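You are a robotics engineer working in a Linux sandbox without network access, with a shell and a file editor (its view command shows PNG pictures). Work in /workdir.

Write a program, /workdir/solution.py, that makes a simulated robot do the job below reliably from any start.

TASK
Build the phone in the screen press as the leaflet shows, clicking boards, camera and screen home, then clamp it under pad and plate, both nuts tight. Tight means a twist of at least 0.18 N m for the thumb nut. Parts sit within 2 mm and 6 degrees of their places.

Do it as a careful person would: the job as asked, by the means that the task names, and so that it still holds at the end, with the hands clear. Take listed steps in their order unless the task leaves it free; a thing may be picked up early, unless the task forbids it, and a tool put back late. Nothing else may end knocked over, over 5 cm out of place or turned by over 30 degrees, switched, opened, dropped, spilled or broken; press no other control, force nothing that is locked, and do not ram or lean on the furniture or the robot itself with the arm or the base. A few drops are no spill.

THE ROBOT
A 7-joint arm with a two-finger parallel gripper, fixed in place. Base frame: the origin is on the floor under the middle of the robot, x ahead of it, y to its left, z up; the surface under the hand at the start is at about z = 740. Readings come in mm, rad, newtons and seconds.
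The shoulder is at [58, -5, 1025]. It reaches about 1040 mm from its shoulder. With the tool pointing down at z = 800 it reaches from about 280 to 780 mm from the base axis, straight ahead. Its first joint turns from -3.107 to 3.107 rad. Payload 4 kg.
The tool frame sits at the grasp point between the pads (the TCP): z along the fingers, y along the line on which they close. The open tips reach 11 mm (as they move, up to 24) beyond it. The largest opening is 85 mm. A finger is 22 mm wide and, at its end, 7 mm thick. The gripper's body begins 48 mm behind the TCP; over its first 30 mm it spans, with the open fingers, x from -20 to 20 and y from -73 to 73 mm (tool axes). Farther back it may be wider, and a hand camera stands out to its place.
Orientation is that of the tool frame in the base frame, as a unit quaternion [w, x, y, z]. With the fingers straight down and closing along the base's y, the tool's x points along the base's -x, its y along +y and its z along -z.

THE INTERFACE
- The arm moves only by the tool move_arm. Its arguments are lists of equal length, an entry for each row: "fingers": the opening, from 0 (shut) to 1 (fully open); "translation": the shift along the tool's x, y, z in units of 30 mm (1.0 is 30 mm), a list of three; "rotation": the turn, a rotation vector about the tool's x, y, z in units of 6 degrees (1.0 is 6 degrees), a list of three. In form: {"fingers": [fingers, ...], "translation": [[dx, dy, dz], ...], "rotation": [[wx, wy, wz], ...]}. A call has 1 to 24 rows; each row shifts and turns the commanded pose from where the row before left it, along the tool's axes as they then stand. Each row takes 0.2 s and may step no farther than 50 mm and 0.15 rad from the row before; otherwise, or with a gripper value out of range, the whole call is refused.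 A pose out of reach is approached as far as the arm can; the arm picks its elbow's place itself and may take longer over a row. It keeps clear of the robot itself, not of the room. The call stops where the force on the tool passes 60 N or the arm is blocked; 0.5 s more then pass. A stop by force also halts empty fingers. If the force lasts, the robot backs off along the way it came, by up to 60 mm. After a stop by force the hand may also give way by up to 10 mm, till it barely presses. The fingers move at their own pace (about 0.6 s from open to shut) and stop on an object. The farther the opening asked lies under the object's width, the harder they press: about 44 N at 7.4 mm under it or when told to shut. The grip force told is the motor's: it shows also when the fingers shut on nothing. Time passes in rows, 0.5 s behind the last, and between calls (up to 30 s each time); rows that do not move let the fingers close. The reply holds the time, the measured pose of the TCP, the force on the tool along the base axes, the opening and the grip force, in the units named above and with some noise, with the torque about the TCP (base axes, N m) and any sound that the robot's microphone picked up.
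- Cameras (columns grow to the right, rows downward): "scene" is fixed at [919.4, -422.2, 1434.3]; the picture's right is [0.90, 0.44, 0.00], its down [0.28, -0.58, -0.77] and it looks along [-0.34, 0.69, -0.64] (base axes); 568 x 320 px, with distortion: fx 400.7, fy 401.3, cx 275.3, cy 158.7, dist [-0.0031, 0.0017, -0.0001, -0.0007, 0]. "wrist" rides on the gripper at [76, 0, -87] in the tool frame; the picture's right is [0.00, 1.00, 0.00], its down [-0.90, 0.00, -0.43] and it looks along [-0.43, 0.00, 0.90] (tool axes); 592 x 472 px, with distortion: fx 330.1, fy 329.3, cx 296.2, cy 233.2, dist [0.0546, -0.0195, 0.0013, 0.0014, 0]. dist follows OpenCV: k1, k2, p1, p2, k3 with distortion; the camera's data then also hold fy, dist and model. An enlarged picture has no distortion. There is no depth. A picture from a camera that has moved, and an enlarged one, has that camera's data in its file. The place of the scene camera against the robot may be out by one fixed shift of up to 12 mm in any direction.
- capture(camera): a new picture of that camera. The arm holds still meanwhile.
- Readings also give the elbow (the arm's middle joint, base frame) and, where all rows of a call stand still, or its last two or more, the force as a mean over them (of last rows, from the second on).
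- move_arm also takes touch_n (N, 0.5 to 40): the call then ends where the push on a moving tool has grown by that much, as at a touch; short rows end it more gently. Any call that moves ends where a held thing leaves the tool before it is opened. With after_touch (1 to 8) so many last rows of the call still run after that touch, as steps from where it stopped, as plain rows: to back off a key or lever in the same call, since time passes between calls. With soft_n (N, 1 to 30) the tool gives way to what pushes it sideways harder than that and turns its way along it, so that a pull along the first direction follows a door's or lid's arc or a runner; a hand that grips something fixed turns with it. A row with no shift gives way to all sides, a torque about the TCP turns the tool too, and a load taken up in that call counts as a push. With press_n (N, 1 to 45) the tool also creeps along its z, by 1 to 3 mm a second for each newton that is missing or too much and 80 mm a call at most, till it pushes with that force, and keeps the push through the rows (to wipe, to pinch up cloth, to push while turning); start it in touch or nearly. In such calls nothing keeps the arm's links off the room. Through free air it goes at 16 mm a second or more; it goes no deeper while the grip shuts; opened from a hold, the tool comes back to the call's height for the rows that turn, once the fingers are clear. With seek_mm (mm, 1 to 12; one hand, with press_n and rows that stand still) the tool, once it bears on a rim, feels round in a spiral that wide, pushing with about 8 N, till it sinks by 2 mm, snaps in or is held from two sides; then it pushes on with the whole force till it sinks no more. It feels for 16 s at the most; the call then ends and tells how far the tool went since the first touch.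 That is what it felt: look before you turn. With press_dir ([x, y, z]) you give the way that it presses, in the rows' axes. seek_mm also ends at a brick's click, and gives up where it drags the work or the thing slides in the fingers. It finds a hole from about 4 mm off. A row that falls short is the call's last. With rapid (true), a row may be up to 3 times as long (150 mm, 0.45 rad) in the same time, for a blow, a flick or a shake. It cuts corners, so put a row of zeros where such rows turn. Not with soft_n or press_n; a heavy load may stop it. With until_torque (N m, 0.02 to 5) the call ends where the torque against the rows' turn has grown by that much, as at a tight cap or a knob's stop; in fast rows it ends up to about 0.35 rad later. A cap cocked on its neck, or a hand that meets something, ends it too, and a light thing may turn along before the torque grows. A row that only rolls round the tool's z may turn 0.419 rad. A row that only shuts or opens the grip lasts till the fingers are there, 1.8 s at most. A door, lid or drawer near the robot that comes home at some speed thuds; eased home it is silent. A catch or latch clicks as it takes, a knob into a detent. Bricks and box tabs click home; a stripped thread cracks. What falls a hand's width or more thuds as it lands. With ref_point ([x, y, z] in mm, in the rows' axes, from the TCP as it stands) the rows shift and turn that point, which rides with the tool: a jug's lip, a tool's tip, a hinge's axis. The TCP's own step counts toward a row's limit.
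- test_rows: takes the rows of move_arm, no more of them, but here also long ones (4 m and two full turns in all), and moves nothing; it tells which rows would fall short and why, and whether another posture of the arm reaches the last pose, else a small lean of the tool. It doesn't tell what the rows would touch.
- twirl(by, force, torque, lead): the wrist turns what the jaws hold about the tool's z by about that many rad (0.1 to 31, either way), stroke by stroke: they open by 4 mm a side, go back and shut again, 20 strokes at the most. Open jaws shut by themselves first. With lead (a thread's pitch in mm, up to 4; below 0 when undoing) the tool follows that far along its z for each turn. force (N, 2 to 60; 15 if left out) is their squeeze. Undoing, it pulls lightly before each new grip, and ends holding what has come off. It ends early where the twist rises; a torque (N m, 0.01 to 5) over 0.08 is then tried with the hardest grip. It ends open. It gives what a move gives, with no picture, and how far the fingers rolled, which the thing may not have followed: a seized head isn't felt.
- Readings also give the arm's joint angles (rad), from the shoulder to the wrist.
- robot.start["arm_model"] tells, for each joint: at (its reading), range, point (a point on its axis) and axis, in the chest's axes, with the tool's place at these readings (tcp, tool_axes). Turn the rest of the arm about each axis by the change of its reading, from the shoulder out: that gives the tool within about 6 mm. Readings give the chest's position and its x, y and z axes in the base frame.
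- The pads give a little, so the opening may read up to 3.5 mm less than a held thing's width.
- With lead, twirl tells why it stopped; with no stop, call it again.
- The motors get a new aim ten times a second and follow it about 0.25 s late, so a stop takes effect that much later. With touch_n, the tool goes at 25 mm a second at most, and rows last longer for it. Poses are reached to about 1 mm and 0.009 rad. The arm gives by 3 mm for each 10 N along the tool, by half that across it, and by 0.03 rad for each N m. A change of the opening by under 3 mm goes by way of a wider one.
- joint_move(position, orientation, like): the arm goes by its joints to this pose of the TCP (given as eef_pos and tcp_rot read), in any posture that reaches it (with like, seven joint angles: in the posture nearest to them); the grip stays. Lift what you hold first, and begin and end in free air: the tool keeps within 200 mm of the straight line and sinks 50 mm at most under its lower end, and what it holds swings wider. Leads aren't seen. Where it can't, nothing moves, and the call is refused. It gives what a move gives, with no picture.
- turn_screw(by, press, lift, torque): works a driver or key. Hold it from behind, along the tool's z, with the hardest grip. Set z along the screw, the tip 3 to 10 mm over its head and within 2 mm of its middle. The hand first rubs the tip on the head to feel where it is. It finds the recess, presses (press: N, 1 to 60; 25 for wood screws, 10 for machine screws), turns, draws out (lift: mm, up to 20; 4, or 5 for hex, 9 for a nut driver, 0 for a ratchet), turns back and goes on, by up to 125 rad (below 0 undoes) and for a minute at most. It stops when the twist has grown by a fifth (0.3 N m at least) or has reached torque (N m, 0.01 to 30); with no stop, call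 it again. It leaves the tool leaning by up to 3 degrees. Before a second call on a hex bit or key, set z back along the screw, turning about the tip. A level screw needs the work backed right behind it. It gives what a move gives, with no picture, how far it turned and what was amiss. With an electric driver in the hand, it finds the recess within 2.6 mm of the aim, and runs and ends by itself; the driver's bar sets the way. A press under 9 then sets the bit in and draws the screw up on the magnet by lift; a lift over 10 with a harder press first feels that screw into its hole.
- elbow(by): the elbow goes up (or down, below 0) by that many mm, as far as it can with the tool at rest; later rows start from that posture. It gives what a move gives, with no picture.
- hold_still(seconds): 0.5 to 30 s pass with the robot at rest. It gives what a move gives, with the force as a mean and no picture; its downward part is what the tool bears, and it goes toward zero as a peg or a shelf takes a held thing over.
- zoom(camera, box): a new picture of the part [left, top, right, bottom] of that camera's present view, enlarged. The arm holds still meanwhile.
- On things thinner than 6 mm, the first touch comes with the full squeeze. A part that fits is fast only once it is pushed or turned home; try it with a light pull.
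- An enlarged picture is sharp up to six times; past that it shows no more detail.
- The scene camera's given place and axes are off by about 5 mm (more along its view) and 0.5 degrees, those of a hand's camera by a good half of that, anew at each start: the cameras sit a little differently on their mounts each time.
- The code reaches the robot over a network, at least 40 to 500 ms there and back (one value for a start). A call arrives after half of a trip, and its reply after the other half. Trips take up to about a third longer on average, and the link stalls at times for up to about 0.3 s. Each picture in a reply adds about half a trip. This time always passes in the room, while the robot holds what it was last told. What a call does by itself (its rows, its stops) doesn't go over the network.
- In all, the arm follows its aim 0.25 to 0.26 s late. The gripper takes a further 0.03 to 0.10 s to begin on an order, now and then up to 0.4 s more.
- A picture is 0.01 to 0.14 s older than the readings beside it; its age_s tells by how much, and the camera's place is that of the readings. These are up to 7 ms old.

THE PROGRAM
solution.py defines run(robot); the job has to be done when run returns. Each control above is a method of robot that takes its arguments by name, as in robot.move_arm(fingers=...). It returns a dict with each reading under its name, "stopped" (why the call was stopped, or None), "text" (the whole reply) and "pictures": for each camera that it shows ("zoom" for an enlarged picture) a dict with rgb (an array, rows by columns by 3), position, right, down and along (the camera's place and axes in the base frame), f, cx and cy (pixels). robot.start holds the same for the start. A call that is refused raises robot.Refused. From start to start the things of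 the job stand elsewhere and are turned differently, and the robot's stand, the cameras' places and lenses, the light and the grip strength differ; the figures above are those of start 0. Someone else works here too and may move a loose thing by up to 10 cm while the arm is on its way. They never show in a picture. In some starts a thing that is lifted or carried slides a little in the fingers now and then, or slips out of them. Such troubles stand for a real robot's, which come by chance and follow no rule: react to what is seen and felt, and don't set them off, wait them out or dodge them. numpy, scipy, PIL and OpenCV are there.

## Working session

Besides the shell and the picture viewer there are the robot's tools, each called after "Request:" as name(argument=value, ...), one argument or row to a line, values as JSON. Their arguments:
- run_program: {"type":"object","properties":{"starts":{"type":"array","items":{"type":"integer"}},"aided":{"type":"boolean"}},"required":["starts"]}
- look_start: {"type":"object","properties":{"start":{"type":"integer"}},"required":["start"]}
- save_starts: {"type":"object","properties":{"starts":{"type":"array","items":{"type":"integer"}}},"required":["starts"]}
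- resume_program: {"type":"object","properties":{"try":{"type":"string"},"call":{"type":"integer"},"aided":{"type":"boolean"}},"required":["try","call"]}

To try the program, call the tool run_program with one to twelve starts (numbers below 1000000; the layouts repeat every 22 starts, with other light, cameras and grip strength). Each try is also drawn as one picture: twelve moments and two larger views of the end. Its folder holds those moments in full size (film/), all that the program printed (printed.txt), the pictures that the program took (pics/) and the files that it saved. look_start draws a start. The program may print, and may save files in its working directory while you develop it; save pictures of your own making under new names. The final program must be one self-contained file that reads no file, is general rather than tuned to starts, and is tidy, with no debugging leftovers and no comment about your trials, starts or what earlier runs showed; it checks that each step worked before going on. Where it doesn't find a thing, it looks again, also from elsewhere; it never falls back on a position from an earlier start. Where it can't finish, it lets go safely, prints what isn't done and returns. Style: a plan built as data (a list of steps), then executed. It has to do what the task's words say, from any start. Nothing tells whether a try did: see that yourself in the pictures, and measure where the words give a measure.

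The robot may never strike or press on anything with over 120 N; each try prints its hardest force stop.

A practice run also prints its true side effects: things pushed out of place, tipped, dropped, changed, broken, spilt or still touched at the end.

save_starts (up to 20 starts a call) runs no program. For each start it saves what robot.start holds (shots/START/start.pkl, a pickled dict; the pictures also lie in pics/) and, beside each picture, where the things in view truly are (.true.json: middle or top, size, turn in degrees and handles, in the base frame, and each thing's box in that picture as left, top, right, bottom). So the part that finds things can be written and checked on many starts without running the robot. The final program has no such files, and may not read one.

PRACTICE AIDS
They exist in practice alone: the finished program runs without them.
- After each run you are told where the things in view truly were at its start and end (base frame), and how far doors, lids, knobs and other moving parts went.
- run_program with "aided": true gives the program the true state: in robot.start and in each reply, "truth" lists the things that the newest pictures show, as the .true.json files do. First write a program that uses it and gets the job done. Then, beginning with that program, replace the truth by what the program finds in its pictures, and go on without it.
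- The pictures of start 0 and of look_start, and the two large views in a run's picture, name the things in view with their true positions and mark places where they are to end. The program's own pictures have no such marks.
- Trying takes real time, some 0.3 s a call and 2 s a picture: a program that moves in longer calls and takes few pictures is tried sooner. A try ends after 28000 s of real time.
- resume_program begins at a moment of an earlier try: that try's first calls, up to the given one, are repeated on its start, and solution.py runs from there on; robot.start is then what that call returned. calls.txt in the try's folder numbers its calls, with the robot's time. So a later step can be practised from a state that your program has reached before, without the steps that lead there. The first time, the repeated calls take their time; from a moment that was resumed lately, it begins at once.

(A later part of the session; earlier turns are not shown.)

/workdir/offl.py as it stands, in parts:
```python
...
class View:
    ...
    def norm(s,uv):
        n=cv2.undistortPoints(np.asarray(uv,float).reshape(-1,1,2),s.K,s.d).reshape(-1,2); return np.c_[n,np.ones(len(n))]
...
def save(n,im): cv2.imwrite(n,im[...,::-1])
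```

View /workdir/v/a.png

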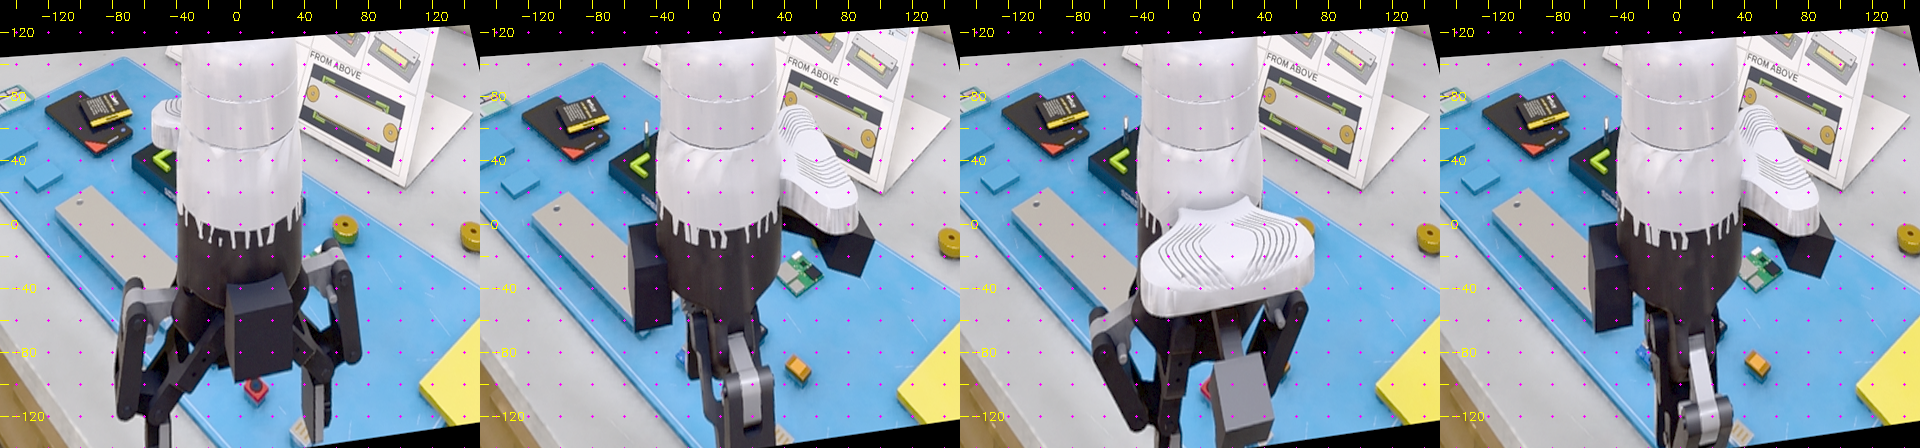

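```bash
cd /workdir; mkdir -p src; cat > src/10_geometry.py <<'EOF'
"""Build a phone in the screen press and clamp it under pad and plate.

Lengths are in mm and poses are 4x4 matrices in the base frame. The press, the
job board and every part have their x along the phone, toward its camera end,
their y away from the robot and their origin in the middle of their underside.
"""
import itertools
import math
from dataclasses import dataclass, field

import cv2
import numpy as np
from scipy.optimize import minimize
from scipy.spatial.transform import Rotation


class Trouble(Exception):
    """A step did not work out."""


# ------------------------------------------------------------------ geometry

X, Y, Z = np.eye(3)
inverse = np.linalg.inv


def shift(x=0.0, y=0.0, z=0.0):
    pose = np.eye(4)
    pose[:3, 3] = x, y, z
    return pose


def spin(vector):
    pose = np.eye(4)
    pose[:3, :3] = cv2.Rodrigues(np.array(vector, float))[0]
    return pose


def turn(axis, degrees):
    return spin(np.asarray(axis, float) * math.radians(degrees))


def carry(pose, points):
    return np.asarray(points, float) @ pose[:3, :3].T + pose[:3, 3]


def place_of(pose):
    return pose[:3, 3].copy()


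def rotation_vector(pose):
    return Rotation.from_matrix(pose[:3, :3]).as_rotvec()


def angle_between(first, second):
    return math.degrees(np.linalg.norm(rotation_vector(inverse(first) @ second)))


def tilt_of(pose):
    return math.degrees(math.acos(np.clip(pose[2, 2], -1, 1)))


def swing_and_yaw(pose):
    """Split an orientation into a turn about the vertical and a later swing."""
    axis = np.cross(Z, pose[:3, 2])
    size = np.linalg.norm(axis)
    swing = axis / size * math.atan2(size, pose[2, 2]) if size > 1e-9 else np.zeros(3)
    level = spin(-swing) @ pose
    return swing, math.degrees(math.atan2(level[1, 0], level[0, 0]))


def levelled(pose):
    return shift(*place_of(pose)) @ turn(Z, swing_and_yaw(pose)[1])


def wrap(degrees, period=360):
    return (degrees + period / 2) % period - period / 2


def unit(vectors):
    return vectors / np.maximum(np.linalg.norm(vectors, axis=-1, keepdims=True), 1e-9)


def spaced(low, high, step):
    return np.linspace(low, high, max(2, math.ceil((high - low) / step) + 1))


def corners(xs, ys, zs):
    return np.array(list(itertools.product(xs, ys, zs)), float)


FLIP = turn(Y, 180)


def pointing_down(yaw):
    return turn(Z, yaw) @ FLIP


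class Relief:
    """The heights of everything on the bench, as the top faces of boxes."""

    def __init__(self, floor, boxes):
        """Each box is the pose of its top face's middle with half its length and width."""
        self.floor = floor
        self.poses = np.array([pose for pose, _ in boxes]).reshape(-1, 4, 4)
        self.halves = np.array([half for _, half in boxes], float).reshape(-1, 2)

    def heights(self, points, margin=0.0):
        if not len(self.poses):
            return np.full(len(points), self.floor)
        origin, axes = self.poses[:, :3, 3], self.poses[:, :3, :3]
        dx = points[:, 0, None] - origin[:, 0]
        dy = points[:, 1, None] - origin[:, 1]
        dz = -(dx * axes[:, 0, 2] + dy * axes[:, 1, 2]) / axes[:, 2, 2]
        inside = True
        for k in range(2):
            along = dx * axes[:, 0, k] + dy * axes[:, 1, k] + dz * axes[:, 2, k]
            inside = inside & (abs(along) < self.halves[:, k] + np.reshape(margin, (-1, 1)))
        return np.where(inside, origin[:, 2] + dz, self.floor).max(axis=1, initial=self.floor)

    def clearance(self, points, margin=0.0):
        return float((points[:, 2] - self.heights(points, margin)).min())


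EOF
cat > src/20_arm.py <<'EOF'
# ----------------------------------------------------------------------- arm

FULL_GAP = 85.0
PAD_HALF_WIDTH = 11.0
PAD_THICKNESS = 7.0


def tip_depth(gap):
    """How far the fingertips reach beyond the TCP; they swing on an arc."""
    return math.sqrt(55.0 ** 2 - (gap / 2 - 6.5) ** 2) - 30.7


def finger_boxes(gap):
    """Pads, their backs and their links, as x, y and z ranges in the tool frame."""
    tip, inner = tip_depth(gap), gap / 2
    one_side = [
        (PAD_HALF_WIDTH, (inner, inner + PAD_THICKNESS), (tip - 38, tip)),
        (8, (inner + PAD_THICKNESS, inner + 14), (tip - 38, tip - 9)),
        (18, (inner, inner + 20), (tip - 60, tip - 38)),
        (12, (inner + 20, min(inner + 55, 75)), (-75, tip - 46)),
    ]
    return [((-half, half), sorted((side * near, side * far)), heights)
            for half, (near, far), heights in one_side for side in (1, -1)]


PALM = ((-20, 20), (-73, 73), (-78, -48))
BODY_BOXES = [
    PALM,
    ((-40, 40), (-40, 40), (-340, -70)),
    ((55, 100), (-18, 18), (-120, -76)),
    ((35, 78), (-50, 50), (-165, -125)),
    ((-60, -35), (-20, 20), (-110, -55)),
]


def box_skin(box, step):
    grid = corners(*(spaced(low, high, step) for low, high in box))
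    on_face = [np.isclose(grid[:, k], end) for k in range(3) for end in box[k]]
    return grid[np.any(on_face, axis=0)]


BODY_POINTS = np.vstack([box_skin(box, 24) for box in BODY_BOXES])


def hand_points(gap):
    """Points all over the hand, each with the sideways margin that it needs."""
    boxes = finger_boxes(gap)
    tips = [corners(spaced(*xs, 4), spaced(*ys, 4), (zs[1], zs[1] - 6)) for xs, ys, zs in boxes[:2]]
    groups = [(np.vstack(tips), 0.0),
              (np.vstack([box_skin(box, 8) for box in boxes[:4]]), 0.0),
              (np.vstack([box_skin(box, 13) for box in boxes[4:]]), 5.0),
              (BODY_POINTS, 11.0)]
    return (np.vstack([points for points, _ in groups]),
            np.concatenate([np.full(len(points), margin) for points, margin in groups]))


class Arm:
    """Moves the tool and keeps track of its commanded and measured pose."""

    def __init__(self, robot):
        self.robot = robot
        model = robot.start["arm_model"]
        joints = np.array(model["point"]) + robot.start["chest position"]
        tcp = np.array(model["tcp"]) + robot.start["chest position"]
        self.shoulder = np.r_[joints[0, :2], joints[1, 2]]
        self.links = np.linalg.norm(np.diff([joints[1], joints[3], joints[5], tcp], axis=0), axis=1)
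        self.opening = FULL_GAP
        self.read(robot.start)
        self.aim = self.pose

    def read(self, reply):
        w, x, y, z = reply["tcp_rot"]
        self.pose = shift(*reply["eef_pos"])
        self.pose[:3, :3] = Rotation.from_quat([x, y, z, w]).as_matrix()
        self.gap = reply["finger_gap"]
        self.joints = np.array(reply["joint angles"])
        self.force = np.array(reply.get("mean force", reply["contact_force"]))
        return reply

    def posture(self, pose, near=None):
        """Joint angles with the elbow up, or None if the pose is out of reach."""
        upper, fore, hand = self.links
        wrist = place_of(pose) - hand * pose[:3, 2] - self.shoulder
        span = np.linalg.norm(wrist)
        if not 290 < span < upper + fore - 4:
            return None
        heading = math.atan2(wrist[1], wrist[0])
        lean = math.acos(wrist[2] / span) - math.acos((upper ** 2 + span ** 2 - fore ** 2) / (2 * upper * span))
        bend = math.pi - math.acos((upper ** 2 + fore ** 2 - span ** 2) / (2 * upper * fore))
        rest = (spin(Z * heading) @ spin(Y * (lean + bend))).T @ pose @ turn(Z, 180)
        angles = np.array([-math.atan2(rest[1, 2], rest[0, 2]), math.acos(np.clip(rest[2, 2], -1, 1)),
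                           -math.atan2(rest[2, 1], -rest[2, 0])])
        choices = np.array([angles, angles * (1, -1, 1) + (math.pi, 0, math.pi)])
        middle = np.zeros(3) if near is None else near[4:]
        choices = middle + wrap(choices - middle, 2 * math.pi)
        cost = abs(choices - middle) @ ((1, 0, 0) if near is None else (1, 1, 1))
        return np.r_[-heading, lean, 0, bend, choices[cost.argmin()]]

    @staticmethod
    def within_limits(joints, spare=0.0):
        return joints is not None and bool(np.all(abs(joints[4:]) < np.array([2.9, 2.0, 2.95]) - spare))

    def reaches(self, pose, lift=45.0):
        postures = [self.posture(shift(z=height) @ pose) for height in (0, lift)]
        return all(self.within_limits(joints, (0, 0.02, 0.15)) for joints in postures)

    def course(self, start, goal):
        """Poses along a straight line, turning the way round that the wrist allows."""
        swing0, yaw0 = swing_and_yaw(start @ FLIP)
        swing1, yaw1 = swing_and_yaw(goal @ FLIP)
        short = wrap(yaw1 - yaw0)
        options = []
        for twist in (short, short - math.copysign(360, short)):
            angle = math.hypot(math.radians(twist), np.linalg.norm(swing1 - swing0))
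            distance = np.linalg.norm(place_of(goal) - place_of(start))
            count = max(1, math.ceil(max(distance / 12, angle / 0.065)))
            poses = [shift(*(place_of(start) * (1 - u) + place_of(goal) * u))
                     @ spin(swing0 * (1 - u) + swing1 * u) @ pointing_down(yaw0 + twist * u)
                     for u in np.linspace(0, 1, count + 1)]
            joints, strain = self.joints, 0.0
            for pose in poses:
                found = self.posture(pose, joints)
                joints = joints if found is None else found
                strain += max(0.0, abs(joints[6]) - 2.95)
            options.append((strain + 1e-3 * abs(twist), poses))
        return min(options, key=lambda option: option[0])[1]

    def follow(self, poses, rest=0, **options):
        """Send one row per pose, then `rest` rows that stand still."""
        poses = list(poses) + [poses[-1]] * rest
        for first in range(0, len(poses), 24):
            batch = [self.aim] + poses[first:first + 24]
            steps = [inverse(a) @ b for a, b in zip(batch, batch[1:])]
            reply = self.read(self.robot.move_arm(
                fingers=[self.opening / FULL_GAP] * len(steps),
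                translation=[(place_of(step) / 30).tolist() for step in steps],
                rotation=[(np.degrees(rotation_vector(step)) / 6).tolist() for step in steps],
                **options))
            self.aim = batch[-1]
            if reply["stopped"] or "out of reach" in reply["text"] or "press_n" in options:
                self.resume_from(batch[0], batch[-1], reply)
                break
        return reply

    def resume_from(self, start, goal, reply):
        """Where the commanded pose lies after a call that was cut short."""
        if "on the row's line" in (reply["stopped"] or "") and angle_between(start, goal) < 0.5:
            line = unit(place_of(goal) - place_of(start))
            self.aim = shift(*(line * (line @ (place_of(self.pose) - place_of(start))))) @ start
        else:
            self.aim = self.pose

    def line(self, goal, step=20.0, rest=0, **options):
        """A short straight move."""
        change = inverse(self.aim) @ goal
        count = max(1, math.ceil(max(np.linalg.norm(place_of(change)) / step, angle_between(self.aim, goal) / 6)))
        poses = [self.aim @ shift(*(place_of(change) * u)) @ spin(rotation_vector(change) * u)
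                 for u in np.arange(1, count + 1) / count]
        return self.follow(poses, rest, **options)

    def rise(self, height, **options):
        return self.line(shift(z=height) @ self.aim, **options)

    def travel(self, goal, relief, load=None, headroom=10.0, pace=3):
        """Go up, across and down, with hand and load clear of everything."""
        points, margins = hand_points(self.gap)
        margins = margins + 6
        if load is not None:
            points, margins = np.vstack([points, load]), np.r_[margins, np.full(len(load), 8.0)]
        course = self.course(self.aim, goal)
        lacks = np.array([headroom - relief.clearance(carry(pose, points), margins) for pose in course])
        heights = np.array([pose[2, 3] for pose in course])
        cruise = (heights + lacks).max() if lacks.max() > 0 else 0.0
        across = [shift(z=max(0.0, cruise - height)) @ pose for pose, height in zip(course, heights)]
        pace = pace if angle_between(across[0], across[1]) < 2.6 else min(pace, 2)
        poses = (self.climb(course[0], across[0]) + across[:0:-pace][::-1]
                 + self.climb(across[-1], course[-1]))
        reply = self.follow(poses)
        if reply["stopped"] or np.linalg.norm(place_of(self.pose) - place_of(goal)) > 8:
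            raise Trouble("the arm did not get where it was sent: " + (reply["stopped"] or "out of reach"))

    @staticmethod
    def climb(start, goal):
        rise = goal[2, 3] - start[2, 3]
        if abs(rise) < 0.1:
            return []
        count = math.ceil(abs(rise) / 20)
        return [start] + [shift(z=rise * (k + 1) / count) @ start for k in range(count)] + [goal]

    def settle(self, goal, tolerance=0.3, tries=25):
        """Creep onto a pose; the joints move in small steps, so the aim is varied till one fits."""
        dice = np.random.default_rng(len(self.joints) + int(abs(goal[0, 3]) * 100))
        bias = np.zeros(3)
        self.line(goal)
        for attempt in range(tries):
            miss = place_of(self.pose) - place_of(goal)
            if max(abs(miss[:2]).max(), abs(miss[2]) / 1.5) < tolerance * (1 + attempt / tries):
                break
            bias += (place_of(self.pose) - place_of(self.aim) - bias) / min(attempt + 1.5, 4)
            jitter = spin(np.r_[dice.uniform(-0.003, 0.003, 2), 0])
            self.line(shift(*(dice.uniform(-0.25, 0.25, 3) - bias)) @ goal @ jitter)

    def set_gap(self, opening):
        self.opening = float(np.clip(opening, 0, FULL_GAP))
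        return self.follow([self.aim], rest=2)


EOF
cat > dev_collect.py <<'EOF'
import pickle
def run(robot):
    arm=Arm(robot); log=[]
    T={}
    for t in robot.start['truth']: T.setdefault(t['name'],[]).append(t)
    c=np.array(T['pressure plate'][0]['centre']); B=shift(c[0],c[1],740)@turn(Z,-45)@shift(0,90,0)
    relief=Relief(740,[(B@shift(0,40,60),(98,48)),(B@shift(0,0,25),(400,200)),(B@shift(-55,250,130)@turn(X,63),(230,150))])
    CAM=np.eye(4); CAM[:3,:3]=np.array([[0,1,0],[-0.9027,0,-0.4302],[-0.4302,0,0.9027]]).T; CAM[:3,3]=76,0,-87
    def keep(o,tag):
        o['tool']=arm.pose; o['gap']=arm.gap; o['tag']=tag; log.append(o); return o
    def zoom(c,k,tag):
        q=carry(inverse(arm.pose@CAM),c); u,v=296+330*q[0]/q[2],233+330*q[1]/q[2]
        u=np.clip(u,296/k,592-296/k); v=np.clip(v,236/k,472-236/k)
        keep(robot.zoom(camera='wrist',box=[int(u-296/k),int(v-236/k),int(u+296/k),int(v+236/k)]),tag)
    def view(c,off,prefer):
        best=None
        for tilt in (0,15,30,-15):
            for yaw in range(-360,0,15):
                R=pointing_down(yaw)@turn(Y,tilt); o=carry(pointing_down(yaw),off)
                P=shift(*(np.array(c)+o-carry(R,[76,0,-87])))@R
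                q=carry(inverse(P@CAM),c)
                if not(-0.45<q[1]/q[2]<0.03) or not arm.reaches(P,0): continue
                pts,m=hand_points(85)
                if relief.clearance(carry(P,pts),m+6)<5: continue
                cost=angle_between(P,prefer)+abs(tilt)
                if best is None or cost<best[0]: best=cost,P
        if best is None: print('no view',c,off); return False
        arm.travel(best[1],relief); return True
    for x in (-250,0,250):
        c=carry(B,[x,0,0])
        if view(c,[60,0,-430],pointing_down(-135)): keep(robot.capture(camera='wrist'),'survey')
        if view(c,[140,0,-330],pointing_down(-60)): keep(robot.capture(camera='wrist'),'survey')
    truth={}
    for o in log+[robot.start]:
        for t in o['truth']: truth[(t['name'],tuple(t['centre']))]=t
    truth=list(truth.values())
    c=carry(B,[0,40,24])
    for yaw,off in ((-135,[15,0,-250]),(-45,[110,0,-230]),(-135,[110,30,-200]),(-225,[110,0,-230])):
        if view(c,off,pointing_down(yaw)@turn(Y,30*(off[0]<50))): zoom(c,1.3,'screen press')
    for t in truth:
        if t['name'] in ('screen press','blue job board','screen leaflet'): continue
        size=max(t['size']); h=max(170,size*1.25)
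        for side in (60,-60):
            if view(t['centre'],[50,side,-h],arm.aim): zoom(t['centre'],min(4,h*1.35/(size+25)),t['name']); log[-1]['thing']=t
    for o in log: o.pop('truth',None)
    pickle.dump((log,truth,robot.start),open('log.pkl','wb'))
    print('done',len(log))
EOF
cat src/10_geometry.py src/20_arm.py dev_collect.py > solution.py
```

```text
(no output)
```

Request:
run_program(
  starts=[4],
  aided=true,
)

```text
start 4: the program crashed; ended at 105 s after 64 calls; force stops 0; side effects: none; picture: runs/009_start4/film.png
truly, at the start (base frame, mm): phone housing middle [467.0, 523.0, 749.0], turned -45.0 degrees; card reader middle [651.0, 78.0, 756.0], turned -45.0 degrees; loudspeaker middle [636.0, 170.0, 756.0], turned -45.0 degrees; vibration motor middle [672.0, 134.0, 756.0], turned -45.0 degrees; phone battery middle [351.0, 329.0, 751.0], turned -15.0 degrees; foam pad middle [849.0, 203.0, 750.0], turned -123.0 degrees; pressure plate middle [484.0, 251.0, 757.0], turned -45.0 degrees; main board middle [210.0, 491.0, 743.0], turned -43.0 degrees; charging board middle [580.0, 148.0, 756.0], turned -45.0 degrees; selfie camera middle [615.0, 113.0, 756.0], turned -45.0 degrees; new screen middle [404.0, 461.0, 753.0], turned -45.0 degrees; thumb nut middle [651.0, 215.0, 754.0], turned -88.0 degrees; thumb nut middle [780.0, 293.0, 751.0], turned -167.0 degrees; blue job board middle [548.0, 315.0, 746.0], turned -45.0 degrees; screen press middle [576.0, 343.0, 773.0], turned -45.0 degrees
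truly, at the end (base frame, mm): phone housing middle [467.0, 523.0, 749.0], turned -45.0 degrees; card reader middle [651.0, 78.0, 756.0], turned -45.0 degrees; loudspeaker middle [636.0, 170.0, 756.0], turned -45.0 degrees; vibration motor middle [672.0, 134.0, 756.0], turned -45.0 degrees; phone battery middle [351.0, 329.0, 751.0], turned -15.0 degrees; foam pad middle [849.0, 203.0, 750.0], turned -123.0 degrees; pressure plate middle [484.0, 251.0, 757.0], turned -45.0 degrees; main board middle [210.0, 491.0, 743.0], turned -43.0 degrees; charging board middle [580.0, 148.0, 756.0], turned -45.0 degrees; selfie camera middle [615.0, 113.0, 756.0], turned -45.0 degrees; new screen middle [404.0, 461.0, 753.0], turned -45.0 degrees; thumb nut middle [651.0, 215.0, 754.0], turned -88.0 degrees; thumb nut middle [780.0, 293.0, 751.0], turned -167.0 degrees; screen press middle [576.0, 343.0, 773.0], turned -45.0 degrees; blue job board middle [548.0, 315.0, 746.0], turned -45.0 degrees; screen leaflet middle [683.0, 577.0, 873.0], turned -39.0 degrees
no view [849.0, 203.0, 750.0] [50, 60, -170]
no view [849.0, 203.0, 750.0] [50, -60, -170]
Traceback (most recent call last):
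  File "solution.py", line 373, in run
    size=max(t['size']); h=max(170,size*1.25)
             ~^^^^^^^^
KeyError: 'size'
```

```bash
cd /workdir; python3 - <<'EOF'
s=open('dev_collect.py').read()
s=s.replace("        if t['name'] in (","        if 'size' not in t: print(t); continue\n        if t['name'] in (")
s=s.replace("if view(t['centre'],[50,side,-h],arm.aim): zoom","if view(t['centre'],[50,side,-h],arm.aim) or view(t['centre'],[0,side,-h],arm.aim) or view(t['centre'],[-30,side,-h],arm.aim): zoom")
s=s.replace("for tilt in (0,15,30,-15):","for tilt in (0,15,30,45,-15):")
open('dev_collect.py','w').write(s)
EOF
cat src/10_geometry.py src/20_arm.py dev_collect.py > solution.py
```

```text
(no output)
```

Request:
run_program(
  starts=[4,1,2,5,6,9,8],
  aided=true,
)

```text
start 4: the program ran to its end; ended at 108 s after 72 calls; force stops 0; side effects: none; picture: runs/010_start4/film.png
truly, at the start (base frame, mm): phone housing middle [467.0, 523.0, 749.0], turned -45.0 degrees; card reader middle [651.0, 78.0, 756.0], turned -45.0 degrees; loudspeaker middle [636.0, 170.0, 756.0], turned -45.0 degrees; vibration motor middle [672.0, 134.0, 756.0], turned -45.0 degrees; phone battery middle [351.0, 329.0, 751.0], turned -15.0 degrees; foam pad middle [849.0, 203.0, 750.0], turned -123.0 degrees; pressure plate middle [484.0, 251.0, 757.0], turned -45.0 degrees; main board middle [210.0, 491.0, 743.0], turned -43.0 degrees; charging board middle [580.0, 148.0, 756.0], turned -45.0 degrees; selfie camera middle [615.0, 113.0, 756.0], turned -45.0 degrees; new screen middle [404.0, 461.0, 753.0], turned -45.0 degrees; thumb nut middle [651.0, 215.0, 754.0], turned -88.0 degrees; thumb nut middle [780.0, 293.0, 751.0], turned -167.0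 degrees; blue job board middle [548.0, 315.0, 746.0], turned -45.0 degrees; screen press middle [576.0, 343.0, 773.0], turned -45.0 degrees
truly, at the end (base frame, mm): phone housing middle [467.0, 523.0, 749.0], turned -45.0 degrees; card reader middle [651.0, 78.0, 756.0], turned -45.0 degrees; loudspeaker middle [636.0, 170.0, 756.0], turned -45.0 degrees; vibration motor middle [672.0, 134.0, 756.0], turned -45.0 degrees; phone battery middle [351.0, 329.0, 751.0], turned -15.0 degrees; foam pad middle [849.0, 203.0, 750.0], turned -123.0 degrees; pressure plate middle [484.0, 251.0, 757.0], turned -45.0 degrees; main board middle [210.0, 491.0, 743.0], turned -43.0 degrees; charging board middle [580.0, 148.0, 756.0], turned -45.0 degrees; selfie camera middle [615.0, 113.0, 756.0], turned -45.0 degrees; new screen middle [404.0, 461.0, 753.0], turned -45.0 degrees; thumb nut middle [651.0, 215.0, 754.0], turned -88.0 degrees; thumb nut middle [780.0, 293.0, 751.0], turned -167.0 degrees; blue job board middle [548.0, 315.0, 746.0], turned -45.0 degrees; screen press middle [576.0, 343.0, 773.0], turned -45.0 degrees
no view [849.0, 203.0, 750.0] [50, 60, -170]
no view [849.0, 203.0, 750.0] [50, -60, -170]
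{'name': 'microfibre cloth', 'centre': [51.0, 774.0, 758.0], 'corners': [[-32.0, 726.0, 753.0], [43.0, 671.0, 764.0], [147.0, 832.0, 744.0], [67.0, 921.0, 741.0]], 'top_z': 807.0}
done 36

start 1: the program ran to its end; ended at 98 s after 72 calls; force stops 0; side effects: none; picture: runs/010_start1/film.png
truly, at the start (base frame, mm): phone housing middle [248.0, 372.0, 749.0], turned -119.0 degrees; card reader middle [651.0, 7.0, 756.0], turned -45.0 degrees; loudspeaker middle [636.0, 99.0, 756.0], turned -45.0 degrees; vibration motor middle [672.0, 64.0, 756.0], turned -45.0 degrees; phone battery middle [386.0, 383.0, 758.0], turned 82.0 degrees; foam pad middle [841.0, 84.0, 749.0], turned -72.0 degrees; pressure plate middle [484.0, 180.0, 757.0], turned -45.0 degrees; main board middle [366.0, 505.0, 748.0], turned 7.0 degrees; charging board middle [580.0, 78.0, 756.0], turned -45.0 degrees; selfie camera middle [615.0, 42.0, 756.0], turned -45.0 degrees; new screen middle [404.0, 390.0, 753.0], turned -45.0 degrees; thumb nut middle [523.0, 14.0, 748.0], turned 129.0 degrees; thumb nut middle [466.0, 76.0, 748.0], turned 127.0 degrees; blue job board middle [548.0, 244.0, 746.0], turned -45.0 degrees; screen press middle [576.0, 272.0, 773.0], turned -45.0 degrees
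truly, at the end (base frame, mm): phone housing middle [248.0, 372.0, 749.0], turned -119.0 degrees; card reader middle [651.0, 7.0, 756.0], turned -45.0 degrees; loudspeaker middle [636.0, 99.0, 756.0], turned -45.0 degrees; vibration motor middle [672.0, 64.0, 756.0], turned -45.0 degrees; phone battery middle [386.0, 383.0, 758.0], turned 82.0 degrees; foam pad middle [841.0, 84.0, 749.0], turned -72.0 degrees; pressure plate middle [484.0, 180.0, 757.0], turned -45.0 degrees; main board middle [366.0, 505.0, 748.0], turned 7.0 degrees; charging board middle [580.0, 78.0, 756.0], turned -45.0 degrees; selfie camera middle [615.0, 42.0, 756.0], turned -45.0 degrees; new screen middle [404.0, 390.0, 753.0], turned -45.0 degrees; thumb nut middle [523.0, 14.0, 748.0], turned 129.0 degrees; thumb nut middle [466.0, 76.0, 748.0], turned 127.0 degrees; blue job board middle [548.0, 244.0, 746.0], turned -45.0 degrees; screen press middle [576.0, 272.0, 773.0], turned -45.0 degrees
{'name': 'microfibre cloth', 'centre': [51.0, 704.0, 758.0], 'corners': [[-32.0, 655.0, 753.0], [43.0, 601.0, 764.0], [147.0, 761.0, 744.0], [67.0, 850.0, 741.0]], 'top_z': 807.0}
done 36

start 2: the program ran to its end; ended at 101 s after 72 calls; force stops 0; side effects: none; picture: runs/010_start2/film.png
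truly, at the start (base frame, mm): phone housing middle [467.0, 453.0, 749.0], turned -45.0 degrees; card reader middle [651.0, 7.0, 756.0], turned -45.0 degrees; loudspeaker middle [636.0, 99.0, 756.0], turned -45.0 degrees; vibration motor middle [672.0, 64.0, 756.0], turned -45.0 degrees; phone battery middle [392.0, 468.0, 756.0], turned -115.0 degrees; foam pad middle [854.0, 124.0, 750.0], turned 1.0 degrees; pressure plate middle [484.0, 180.0, 757.0], turned -45.0 degrees; main board middle [447.0, 358.0, 758.0], turned -164.0 degrees; charging board middle [580.0, 78.0, 756.0], turned -45.0 degrees; selfie camera middle [615.0, 42.0, 756.0], turned -45.0 degrees; new screen middle [404.0, 390.0, 753.0], turned -45.0 degrees; thumb nut middle [598.0, 7.0, 754.0], turned -149.0 degrees; thumb nut middle [678.0, 320.0, 752.0], turned -14.0 degrees
truly, at the end (base frame, mm): phone housing middle [467.0, 453.0, 749.0], turned -45.0 degrees; card reader middle [651.0, 7.0, 756.0], turned -45.0 degrees; loudspeaker middle [636.0, 99.0, 756.0], turned -45.0 degrees; vibration motor middle [672.0, 64.0, 756.0], turned -45.0 degrees; phone battery middle [392.0, 468.0, 756.0], turned -115.0 degrees; foam pad middle [854.0, 124.0, 750.0], turned 1.0 degrees; pressure plate middle [484.0, 180.0, 757.0], turned -45.0 degrees; main board middle [447.0, 358.0, 758.0], turned -164.0 degrees; charging board middle [580.0, 78.0, 756.0], turned -45.0 degrees; selfie camera middle [615.0, 42.0, 756.0], turned -45.0 degrees; new screen middle [404.0, 390.0, 753.0], turned -45.0 degrees; thumb nut middle [598.0, 7.0, 754.0], turned -149.0 degrees; thumb nut middle [678.0, 320.0, 752.0], turned -14.0 degrees; screen leaflet middle [725.0, 508.0, 873.0], turned -45.0 degrees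; screen press middle [576.0, 272.0, 773.0], turned -45.0 degrees; blue job board middle [548.0, 244.0, 746.0], turned -45.0 degrees
no view [854.0, 124.0, 750.0] [50, 60, -170]
no view [854.0, 124.0, 750.0] [50, -60, -170]
done 36

start 5: the program ran to its end; ended at 97 s after 72 calls; force stops 0; side effects: none; picture: runs/010_start5/film.png
truly, at the start (base frame, mm): phone housing middle [254.0, 563.0, 746.0], turned 40.0 degrees; card reader middle [651.0, 149.0, 756.0], turned -45.0 degrees; loudspeaker middle [636.0, 240.0, 756.0], turned -45.0 degrees; vibration motor middle [672.0, 205.0, 756.0], turned -45.0 degrees; phone battery middle [425.0, 549.0, 758.0], turned -61.0 degrees; foam pad middle [813.0, 204.0, 749.0], turned -141.0 degrees; pressure plate middle [484.0, 322.0, 757.0], turned -45.0 degrees; main board middle [685.0, 309.0, 749.0], turned -53.0 degrees; charging board middle [580.0, 219.0, 756.0], turned -45.0 degrees; selfie camera middle [615.0, 184.0, 756.0], turned -45.0 degrees; new screen middle [404.0, 532.0, 753.0], turned -45.0 degrees; thumb nut middle [853.0, 345.0, 748.0], turned -103.0 degrees; thumb nut middle [717.0, 346.0, 754.0], turned 46.0 degrees; blue job board middle [548.0, 385.0, 746.0], turned -45.0 degrees; screen press middle [576.0, 414.0, 773.0], turned -45.0 degrees; screen leaflet middle [711.0, 635.0, 873.0], turned -43.0 degrees
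truly, at the end (base frame, mm): phone housing middle [254.0, 563.0, 746.0], turned 40.0 degrees; card reader middle [651.0, 149.0, 756.0], turned -45.0 degrees; loudspeaker middle [636.0, 240.0, 756.0], turned -45.0 degrees; vibration motor middle [672.0, 205.0, 756.0], turned -45.0 degrees; phone battery middle [425.0, 549.0, 758.0], turned -61.0 degrees; foam pad middle [813.0, 204.0, 749.0], turned -141.0 degrees; pressure plate middle [484.0, 322.0, 757.0], turned -45.0 degrees; main board middle [685.0, 309.0, 749.0], turned -53.0 degrees; charging board middle [580.0, 219.0, 756.0], turned -45.0 degrees; selfie camera middle [615.0, 184.0, 756.0], turned -45.0 degrees; new screen middle [404.0, 532.0, 753.0], turned -45.0 degrees; thumb nut middle [853.0, 345.0, 748.0], turned -103.0 degrees; thumb nut middle [717.0, 346.0, 754.0], turned 46.0 degrees; screen press middle [576.0, 414.0, 773.0], turned -45.0 degrees; blue job board middle [548.0, 385.0, 746.0], turned -45.0 degrees; screen leaflet middle [711.0, 635.0, 873.0], turned -43.0 degrees
no view [853.0, 345.0, 748.0] [50, 60, -170]
no view [853.0, 345.0, 748.0] [50, -60, -170]
done 36

start 6: the program ran to its end; ended at 131 s after 70 calls; force stops 0; side effects: none; picture: runs/010_start6/film.png
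truly, at the start (base frame, mm): phone housing middle [502.0, 559.0, 749.0], turned -45.0 degrees; card reader middle [686.0, 113.0, 756.0], turned -45.0 degrees; loudspeaker middle [672.0, 205.0, 756.0], turned -45.0 degrees; vibration motor middle [707.0, 170.0, 756.0], turned -45.0 degrees; phone battery middle [356.0, 349.0, 746.0], turned 109.0 degrees; foam pad middle [854.0, 256.0, 750.0], turned -137.0 degrees; pressure plate middle [520.0, 286.0, 757.0], turned -45.0 degrees; main board middle [490.0, 612.0, 754.0], turned -74.0 degrees; charging board middle [615.0, 184.0, 756.0], turned -45.0 degrees; selfie camera middle [651.0, 148.0, 756.0], turned -45.0 degrees; new screen middle [440.0, 496.0, 753.0], turned -45.0 degrees; thumb nut middle [709.0, 17.0, 752.0], turned -166.0 degrees; thumb nut middle [672.0, 455.0, 754.0], turned 1.0 degrees
truly, at the end (base frame, mm): phone housing middle [502.0, 559.0, 749.0], turned -45.0 degrees; card reader middle [686.0, 113.0, 756.0], turned -45.0 degrees; loudspeaker middle [672.0, 205.0, 756.0], turned -45.0 degrees; vibration motor middle [707.0, 170.0, 756.0], turned -45.0 degrees; phone battery middle [356.0, 349.0, 746.0], turned 109.0 degrees; foam pad middle [854.0, 256.0, 750.0], turned -137.0 degrees; pressure plate middle [520.0, 286.0, 757.0], turned -45.0 degrees; main board middle [490.0, 612.0, 754.0], turned -74.0 degrees; charging board middle [615.0, 184.0, 756.0], turned -45.0 degrees; selfie camera middle [651.0, 148.0, 756.0], turned -45.0 degrees; new screen middle [440.0, 496.0, 753.0], turned -45.0 degrees; thumb nut middle [709.0, 17.0, 752.0], turned -166.0 degrees; thumb nut middle [672.0, 455.0, 754.0], turned 1.0 degrees; screen press middle [612.0, 378.0, 773.0], turned -45.0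 degrees; blue job board middle [583.0, 350.0, 746.0], turned -45.0 degrees; screen leaflet middle [776.0, 551.0, 873.0], turned -45.0 degrees
no view [760.4163056  172.86291501 740.        ] [60, 0, -430]
no view [854.0, 256.0, 750.0] [50, 60, -170]
no view [854.0, 256.0, 750.0] [50, -60, -170]
done 35

start 9: the program ran to its end; ended at 125 s after 73 calls; force stops 0; side effects: none; picture: runs/010_start9/film.png
truly, at the start (base frame, mm): phone housing middle [502.0, 417.0, 749.0], turned -45.0 degrees; card reader middle [686.0, -28.0, 756.0], turned -45.0 degrees; loudspeaker middle [672.0, 64.0, 756.0], turned -45.0 degrees; vibration motor middle [707.0, 28.0, 756.0], turned -45.0 degrees; phone battery middle [342.0, 392.0, 749.0], turned 8.0 degrees; foam pad middle [806.0, 120.0, 750.0], turned -45.0 degrees; pressure plate middle [520.0, 145.0, 757.0], turned -45.0 degrees; main board middle [481.0, 401.0, 753.0], turned 57.0 degrees; charging board middle [615.0, 42.0, 756.0], turned -45.0 degrees; selfie camera middle [651.0, 7.0, 756.0], turned -45.0 degrees; new screen middle [440.0, 355.0, 753.0], turned -45.0 degrees; thumb nut middle [871.0, 49.0, 751.0], turned 56.0 degrees; thumb nut middle [822.0, -56.0, 748.0], turned 166.0 degrees
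truly, at the end (base frame, mm): phone housing middle [502.0, 417.0, 749.0], turned -45.0 degrees; card reader middle [686.0, -28.0, 756.0], turned -45.0 degrees; loudspeaker middle [672.0, 64.0, 756.0], turned -45.0 degrees; vibration motor middle [707.0, 28.0, 756.0], turned -45.0 degrees; phone battery middle [342.0, 392.0, 749.0], turned 8.0 degrees; foam pad middle [806.0, 120.0, 750.0], turned -45.0 degrees; pressure plate middle [520.0, 145.0, 757.0], turned -45.0 degrees; main board middle [481.0, 401.0, 753.0], turned 57.0 degrees; charging board middle [615.0, 42.0, 756.0], turned -45.0 degrees; selfie camera middle [651.0, 7.0, 756.0], turned -45.0 degrees; new screen middle [440.0, 355.0, 753.0], turned -45.0 degrees; thumb nut middle [871.0, 49.0, 751.0], turned 56.0 degrees; thumb nut middle [822.0, -56.0, 748.0], turned 166.0 degrees; screen press middle [612.0, 237.0, 773.0], turned -45.0 degrees; blue job board middle [583.0, 209.0, 746.0], turned -45.0 degrees; screen leaflet middle [829.0, 396.0, 873.0], turned -40.0 degrees
no view [871.0, 49.0, 751.0] [50, 60, -170]
no view [871.0, 49.0, 751.0] [50, -60, -170]
{'name': 'microfibre cloth', 'centre': [86.0, 668.0, 758.0], 'corners': [[3.0, 620.0, 753.0], [78.0, 565.0, 764.0], [183.0, 726.0, 744.0], [103.0, 815.0, 741.0]], 'top_z': 807.0}
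done 36

start 8: the program ran to its end; ended at 110 s after 72 calls; force stops 0; side effects: none; picture: runs/010_start8/film.png
truly, at the start (base frame, mm): phone housing middle [248.0, 370.0, 743.0], turned -44.0 degrees; card reader middle [615.0, 113.0, 756.0], turned -45.0 degrees; loudspeaker middle [601.0, 205.0, 756.0], turned -45.0 degrees; vibration motor middle [636.0, 170.0, 756.0], turned -45.0 degrees; phone battery middle [273.0, 545.0, 749.0], turned -66.0 degrees; foam pad middle [697.0, 280.0, 750.0], turned 83.0 degrees; pressure plate middle [449.0, 286.0, 757.0], turned -45.0 degrees; main board middle [364.0, 420.0, 753.0], turned -59.0 degrees; charging board middle [544.0, 184.0, 756.0], turned -45.0 degrees; selfie camera middle [580.0, 148.0, 756.0], turned -45.0 degrees; new screen middle [370.0, 496.0, 753.0], turned -45.0 degrees; thumb nut middle [814.0, 306.0, 748.0], turned -99.0 degrees; thumb nut middle [481.0, 137.0, 748.0], turned -174.0 degrees; blue job board middle [513.0, 350.0, 746.0], turned -45.0 degrees; screen press middle [541.0, 378.0, 773.0], turned -45.0 degrees
truly, at the end (base frame, mm): phone housing middle [248.0, 370.0, 743.0], turned -44.0 degrees; card reader middle [615.0, 113.0, 756.0], turned -45.0 degrees; loudspeaker middle [601.0, 205.0, 756.0], turned -45.0 degrees; vibration motor middle [636.0, 170.0, 756.0], turned -45.0 degrees; phone battery middle [273.0, 545.0, 749.0], turned -66.0 degrees; foam pad middle [697.0, 280.0, 750.0], turned 83.0 degrees; pressure plate middle [449.0, 286.0, 757.0], turned -45.0 degrees; main board middle [364.0, 420.0, 753.0], turned -59.0 degrees; charging board middle [544.0, 184.0, 756.0], turned -45.0 degrees; selfie camera middle [580.0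, 148.0, 756.0], turned -45.0 degrees; new screen middle [370.0, 496.0, 753.0], turned -45.0 degrees; thumb nut middle [814.0, 306.0, 748.0], turned -99.0 degrees; thumb nut middle [481.0, 137.0, 748.0], turned -174.0 degrees; blue job board middle [513.0, 350.0, 746.0], turned -45.0 degrees; screen press middle [541.0, 378.0, 773.0], turned -45.0 degrees
no view [814.0, 306.0, 748.0] [50, 60, -170]
no view [814.0, 306.0, 748.0] [50, -60, -170]
done 36
```

```bash
cd /workdir; ls runs
```

```text
002_start1
003_start0
004_start0
005_start0
006_start0
007_start0
008_start5
009_start4
010_start1
010_start2
010_start4
010_start5
010_start6
010_start8
010_start9
```

```bash
cd /workdir; cat > o4.py <<'EOF'
from offl import *
rows=[]
for s in (1,2,5,9):
    L,truth,st=pickle.load(open(f'runs/010_start{s}/log.pkl','rb'))
    ims=[o['pictures']['wrist']['rgb'] for o in L if o['tag']=='survey']
    rows.append(np.hstack([ims[i] for i in (0,2,4,5)]))
save('v/a.png',cv2.resize(np.vstack(rows),None,fx=.75,fy=.75,interpolation=cv2.INTER_AREA))
EOF
python3 o4.py
```

```text
(no output)
```

View /workdir/v/a.png

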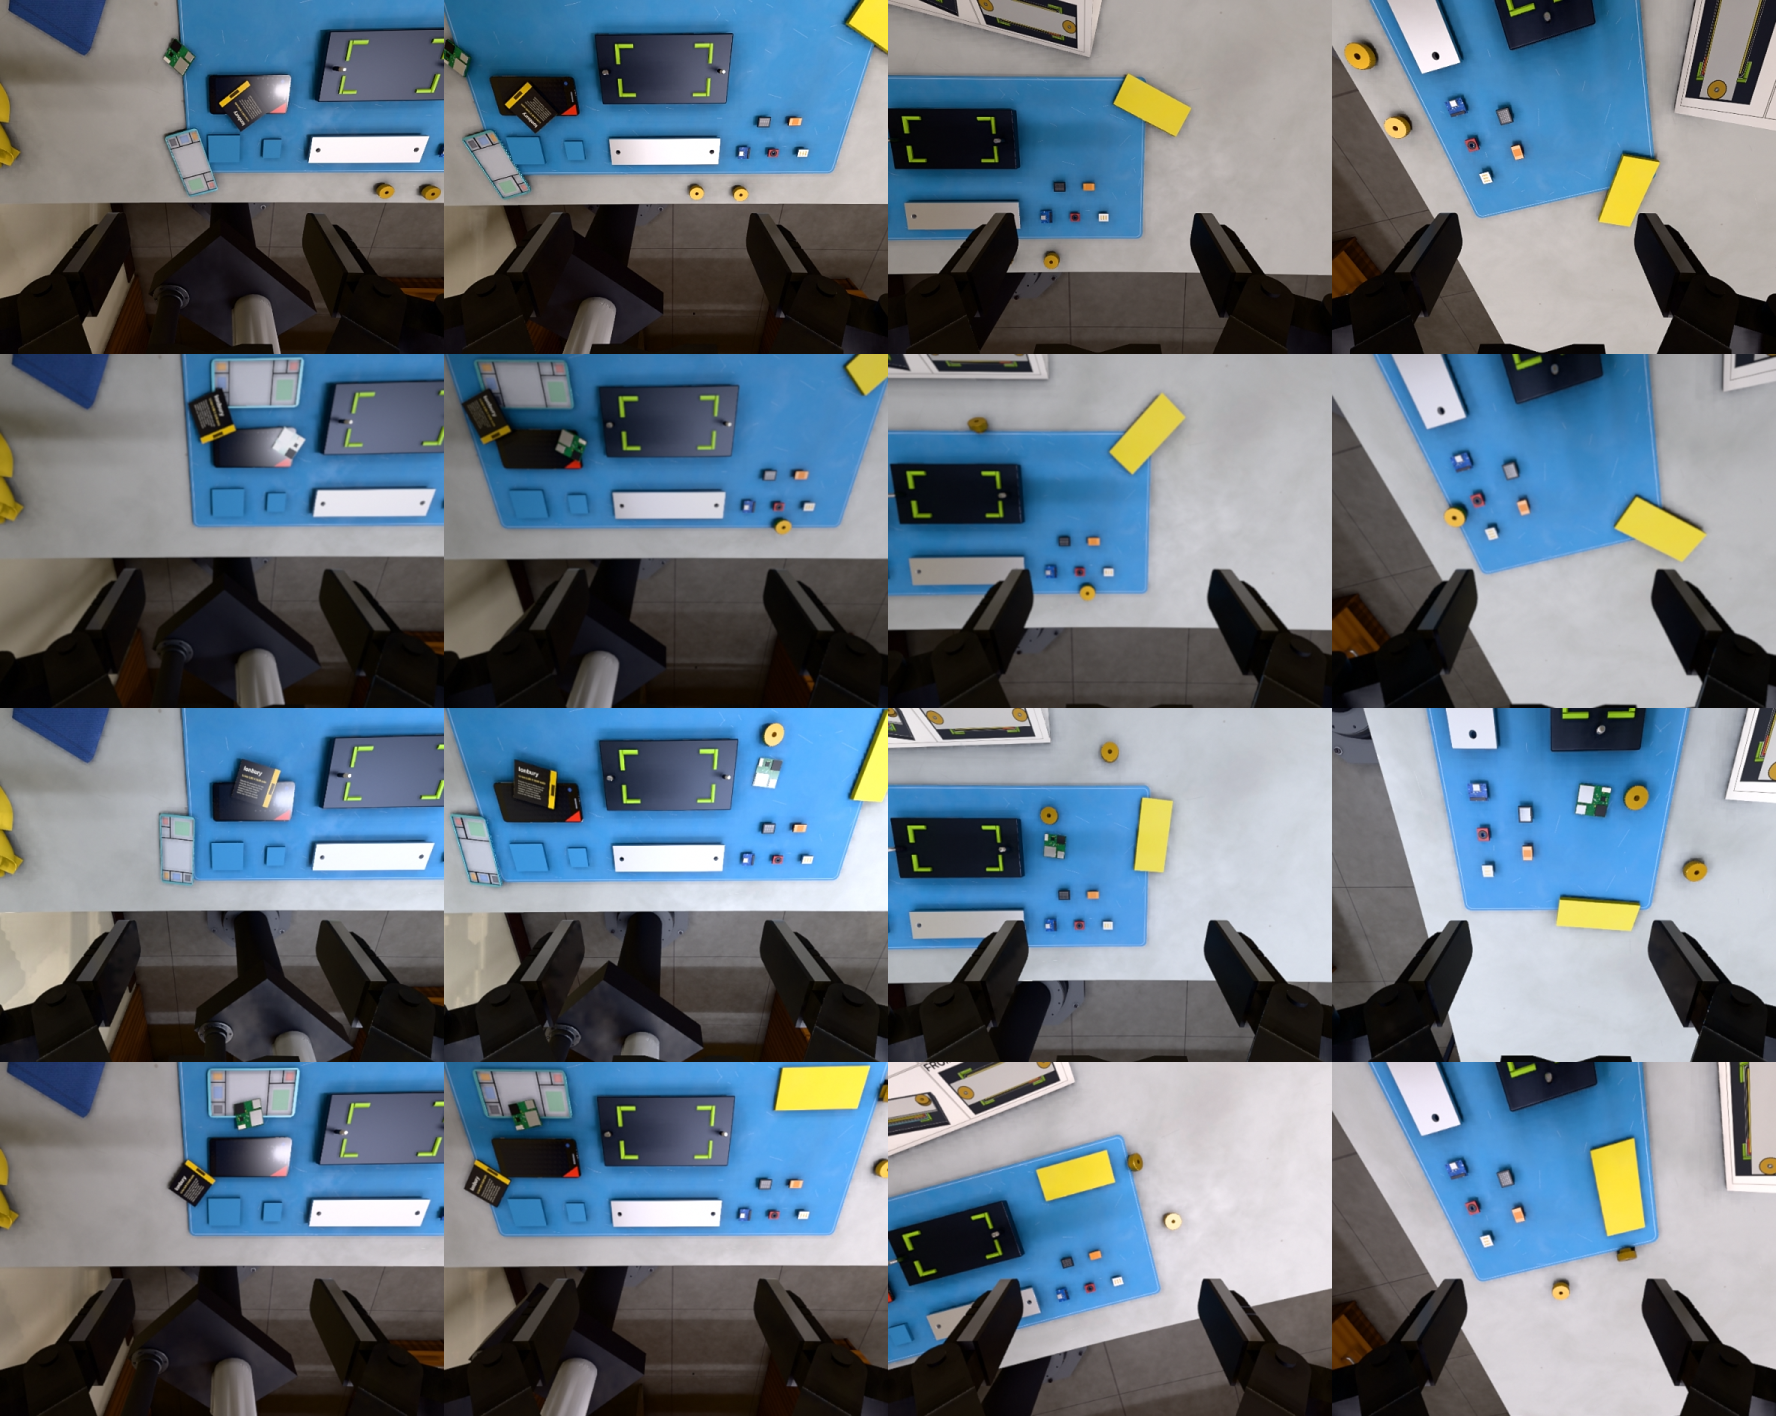

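```bash
cd /workdir; cat > o4.py <<'EOF'
from offl import *
rows=[]
for s in (1,2,4,5,6,9):
    L,truth,st=pickle.load(open(f'runs/010_start{s}/log.pkl','rb'))
    r=[]
    for n,k in (('phone housing',0),('main board',0),('phone battery',1),('new screen',0),('card reader',s%2),('charging board',s%2),('loudspeaker',s%2),('thumb nut',0),('thumb nut',3)):
        im=[o['pictures']['zoom']['rgb'] for o in L if o['tag']==n][k]
        im=im[86:386,146:446] if n in('card reader','charging board','loudspeaker','thumb nut') else im[:,60:532]
        r.append(cv2.resize(im,(210,210),interpolation=cv2.INTER_AREA))
    rows.append(np.hstack(r))
save('v/a.png',np.vstack(rows))
EOF
python3 o4.py
```

```text
(no output)
```

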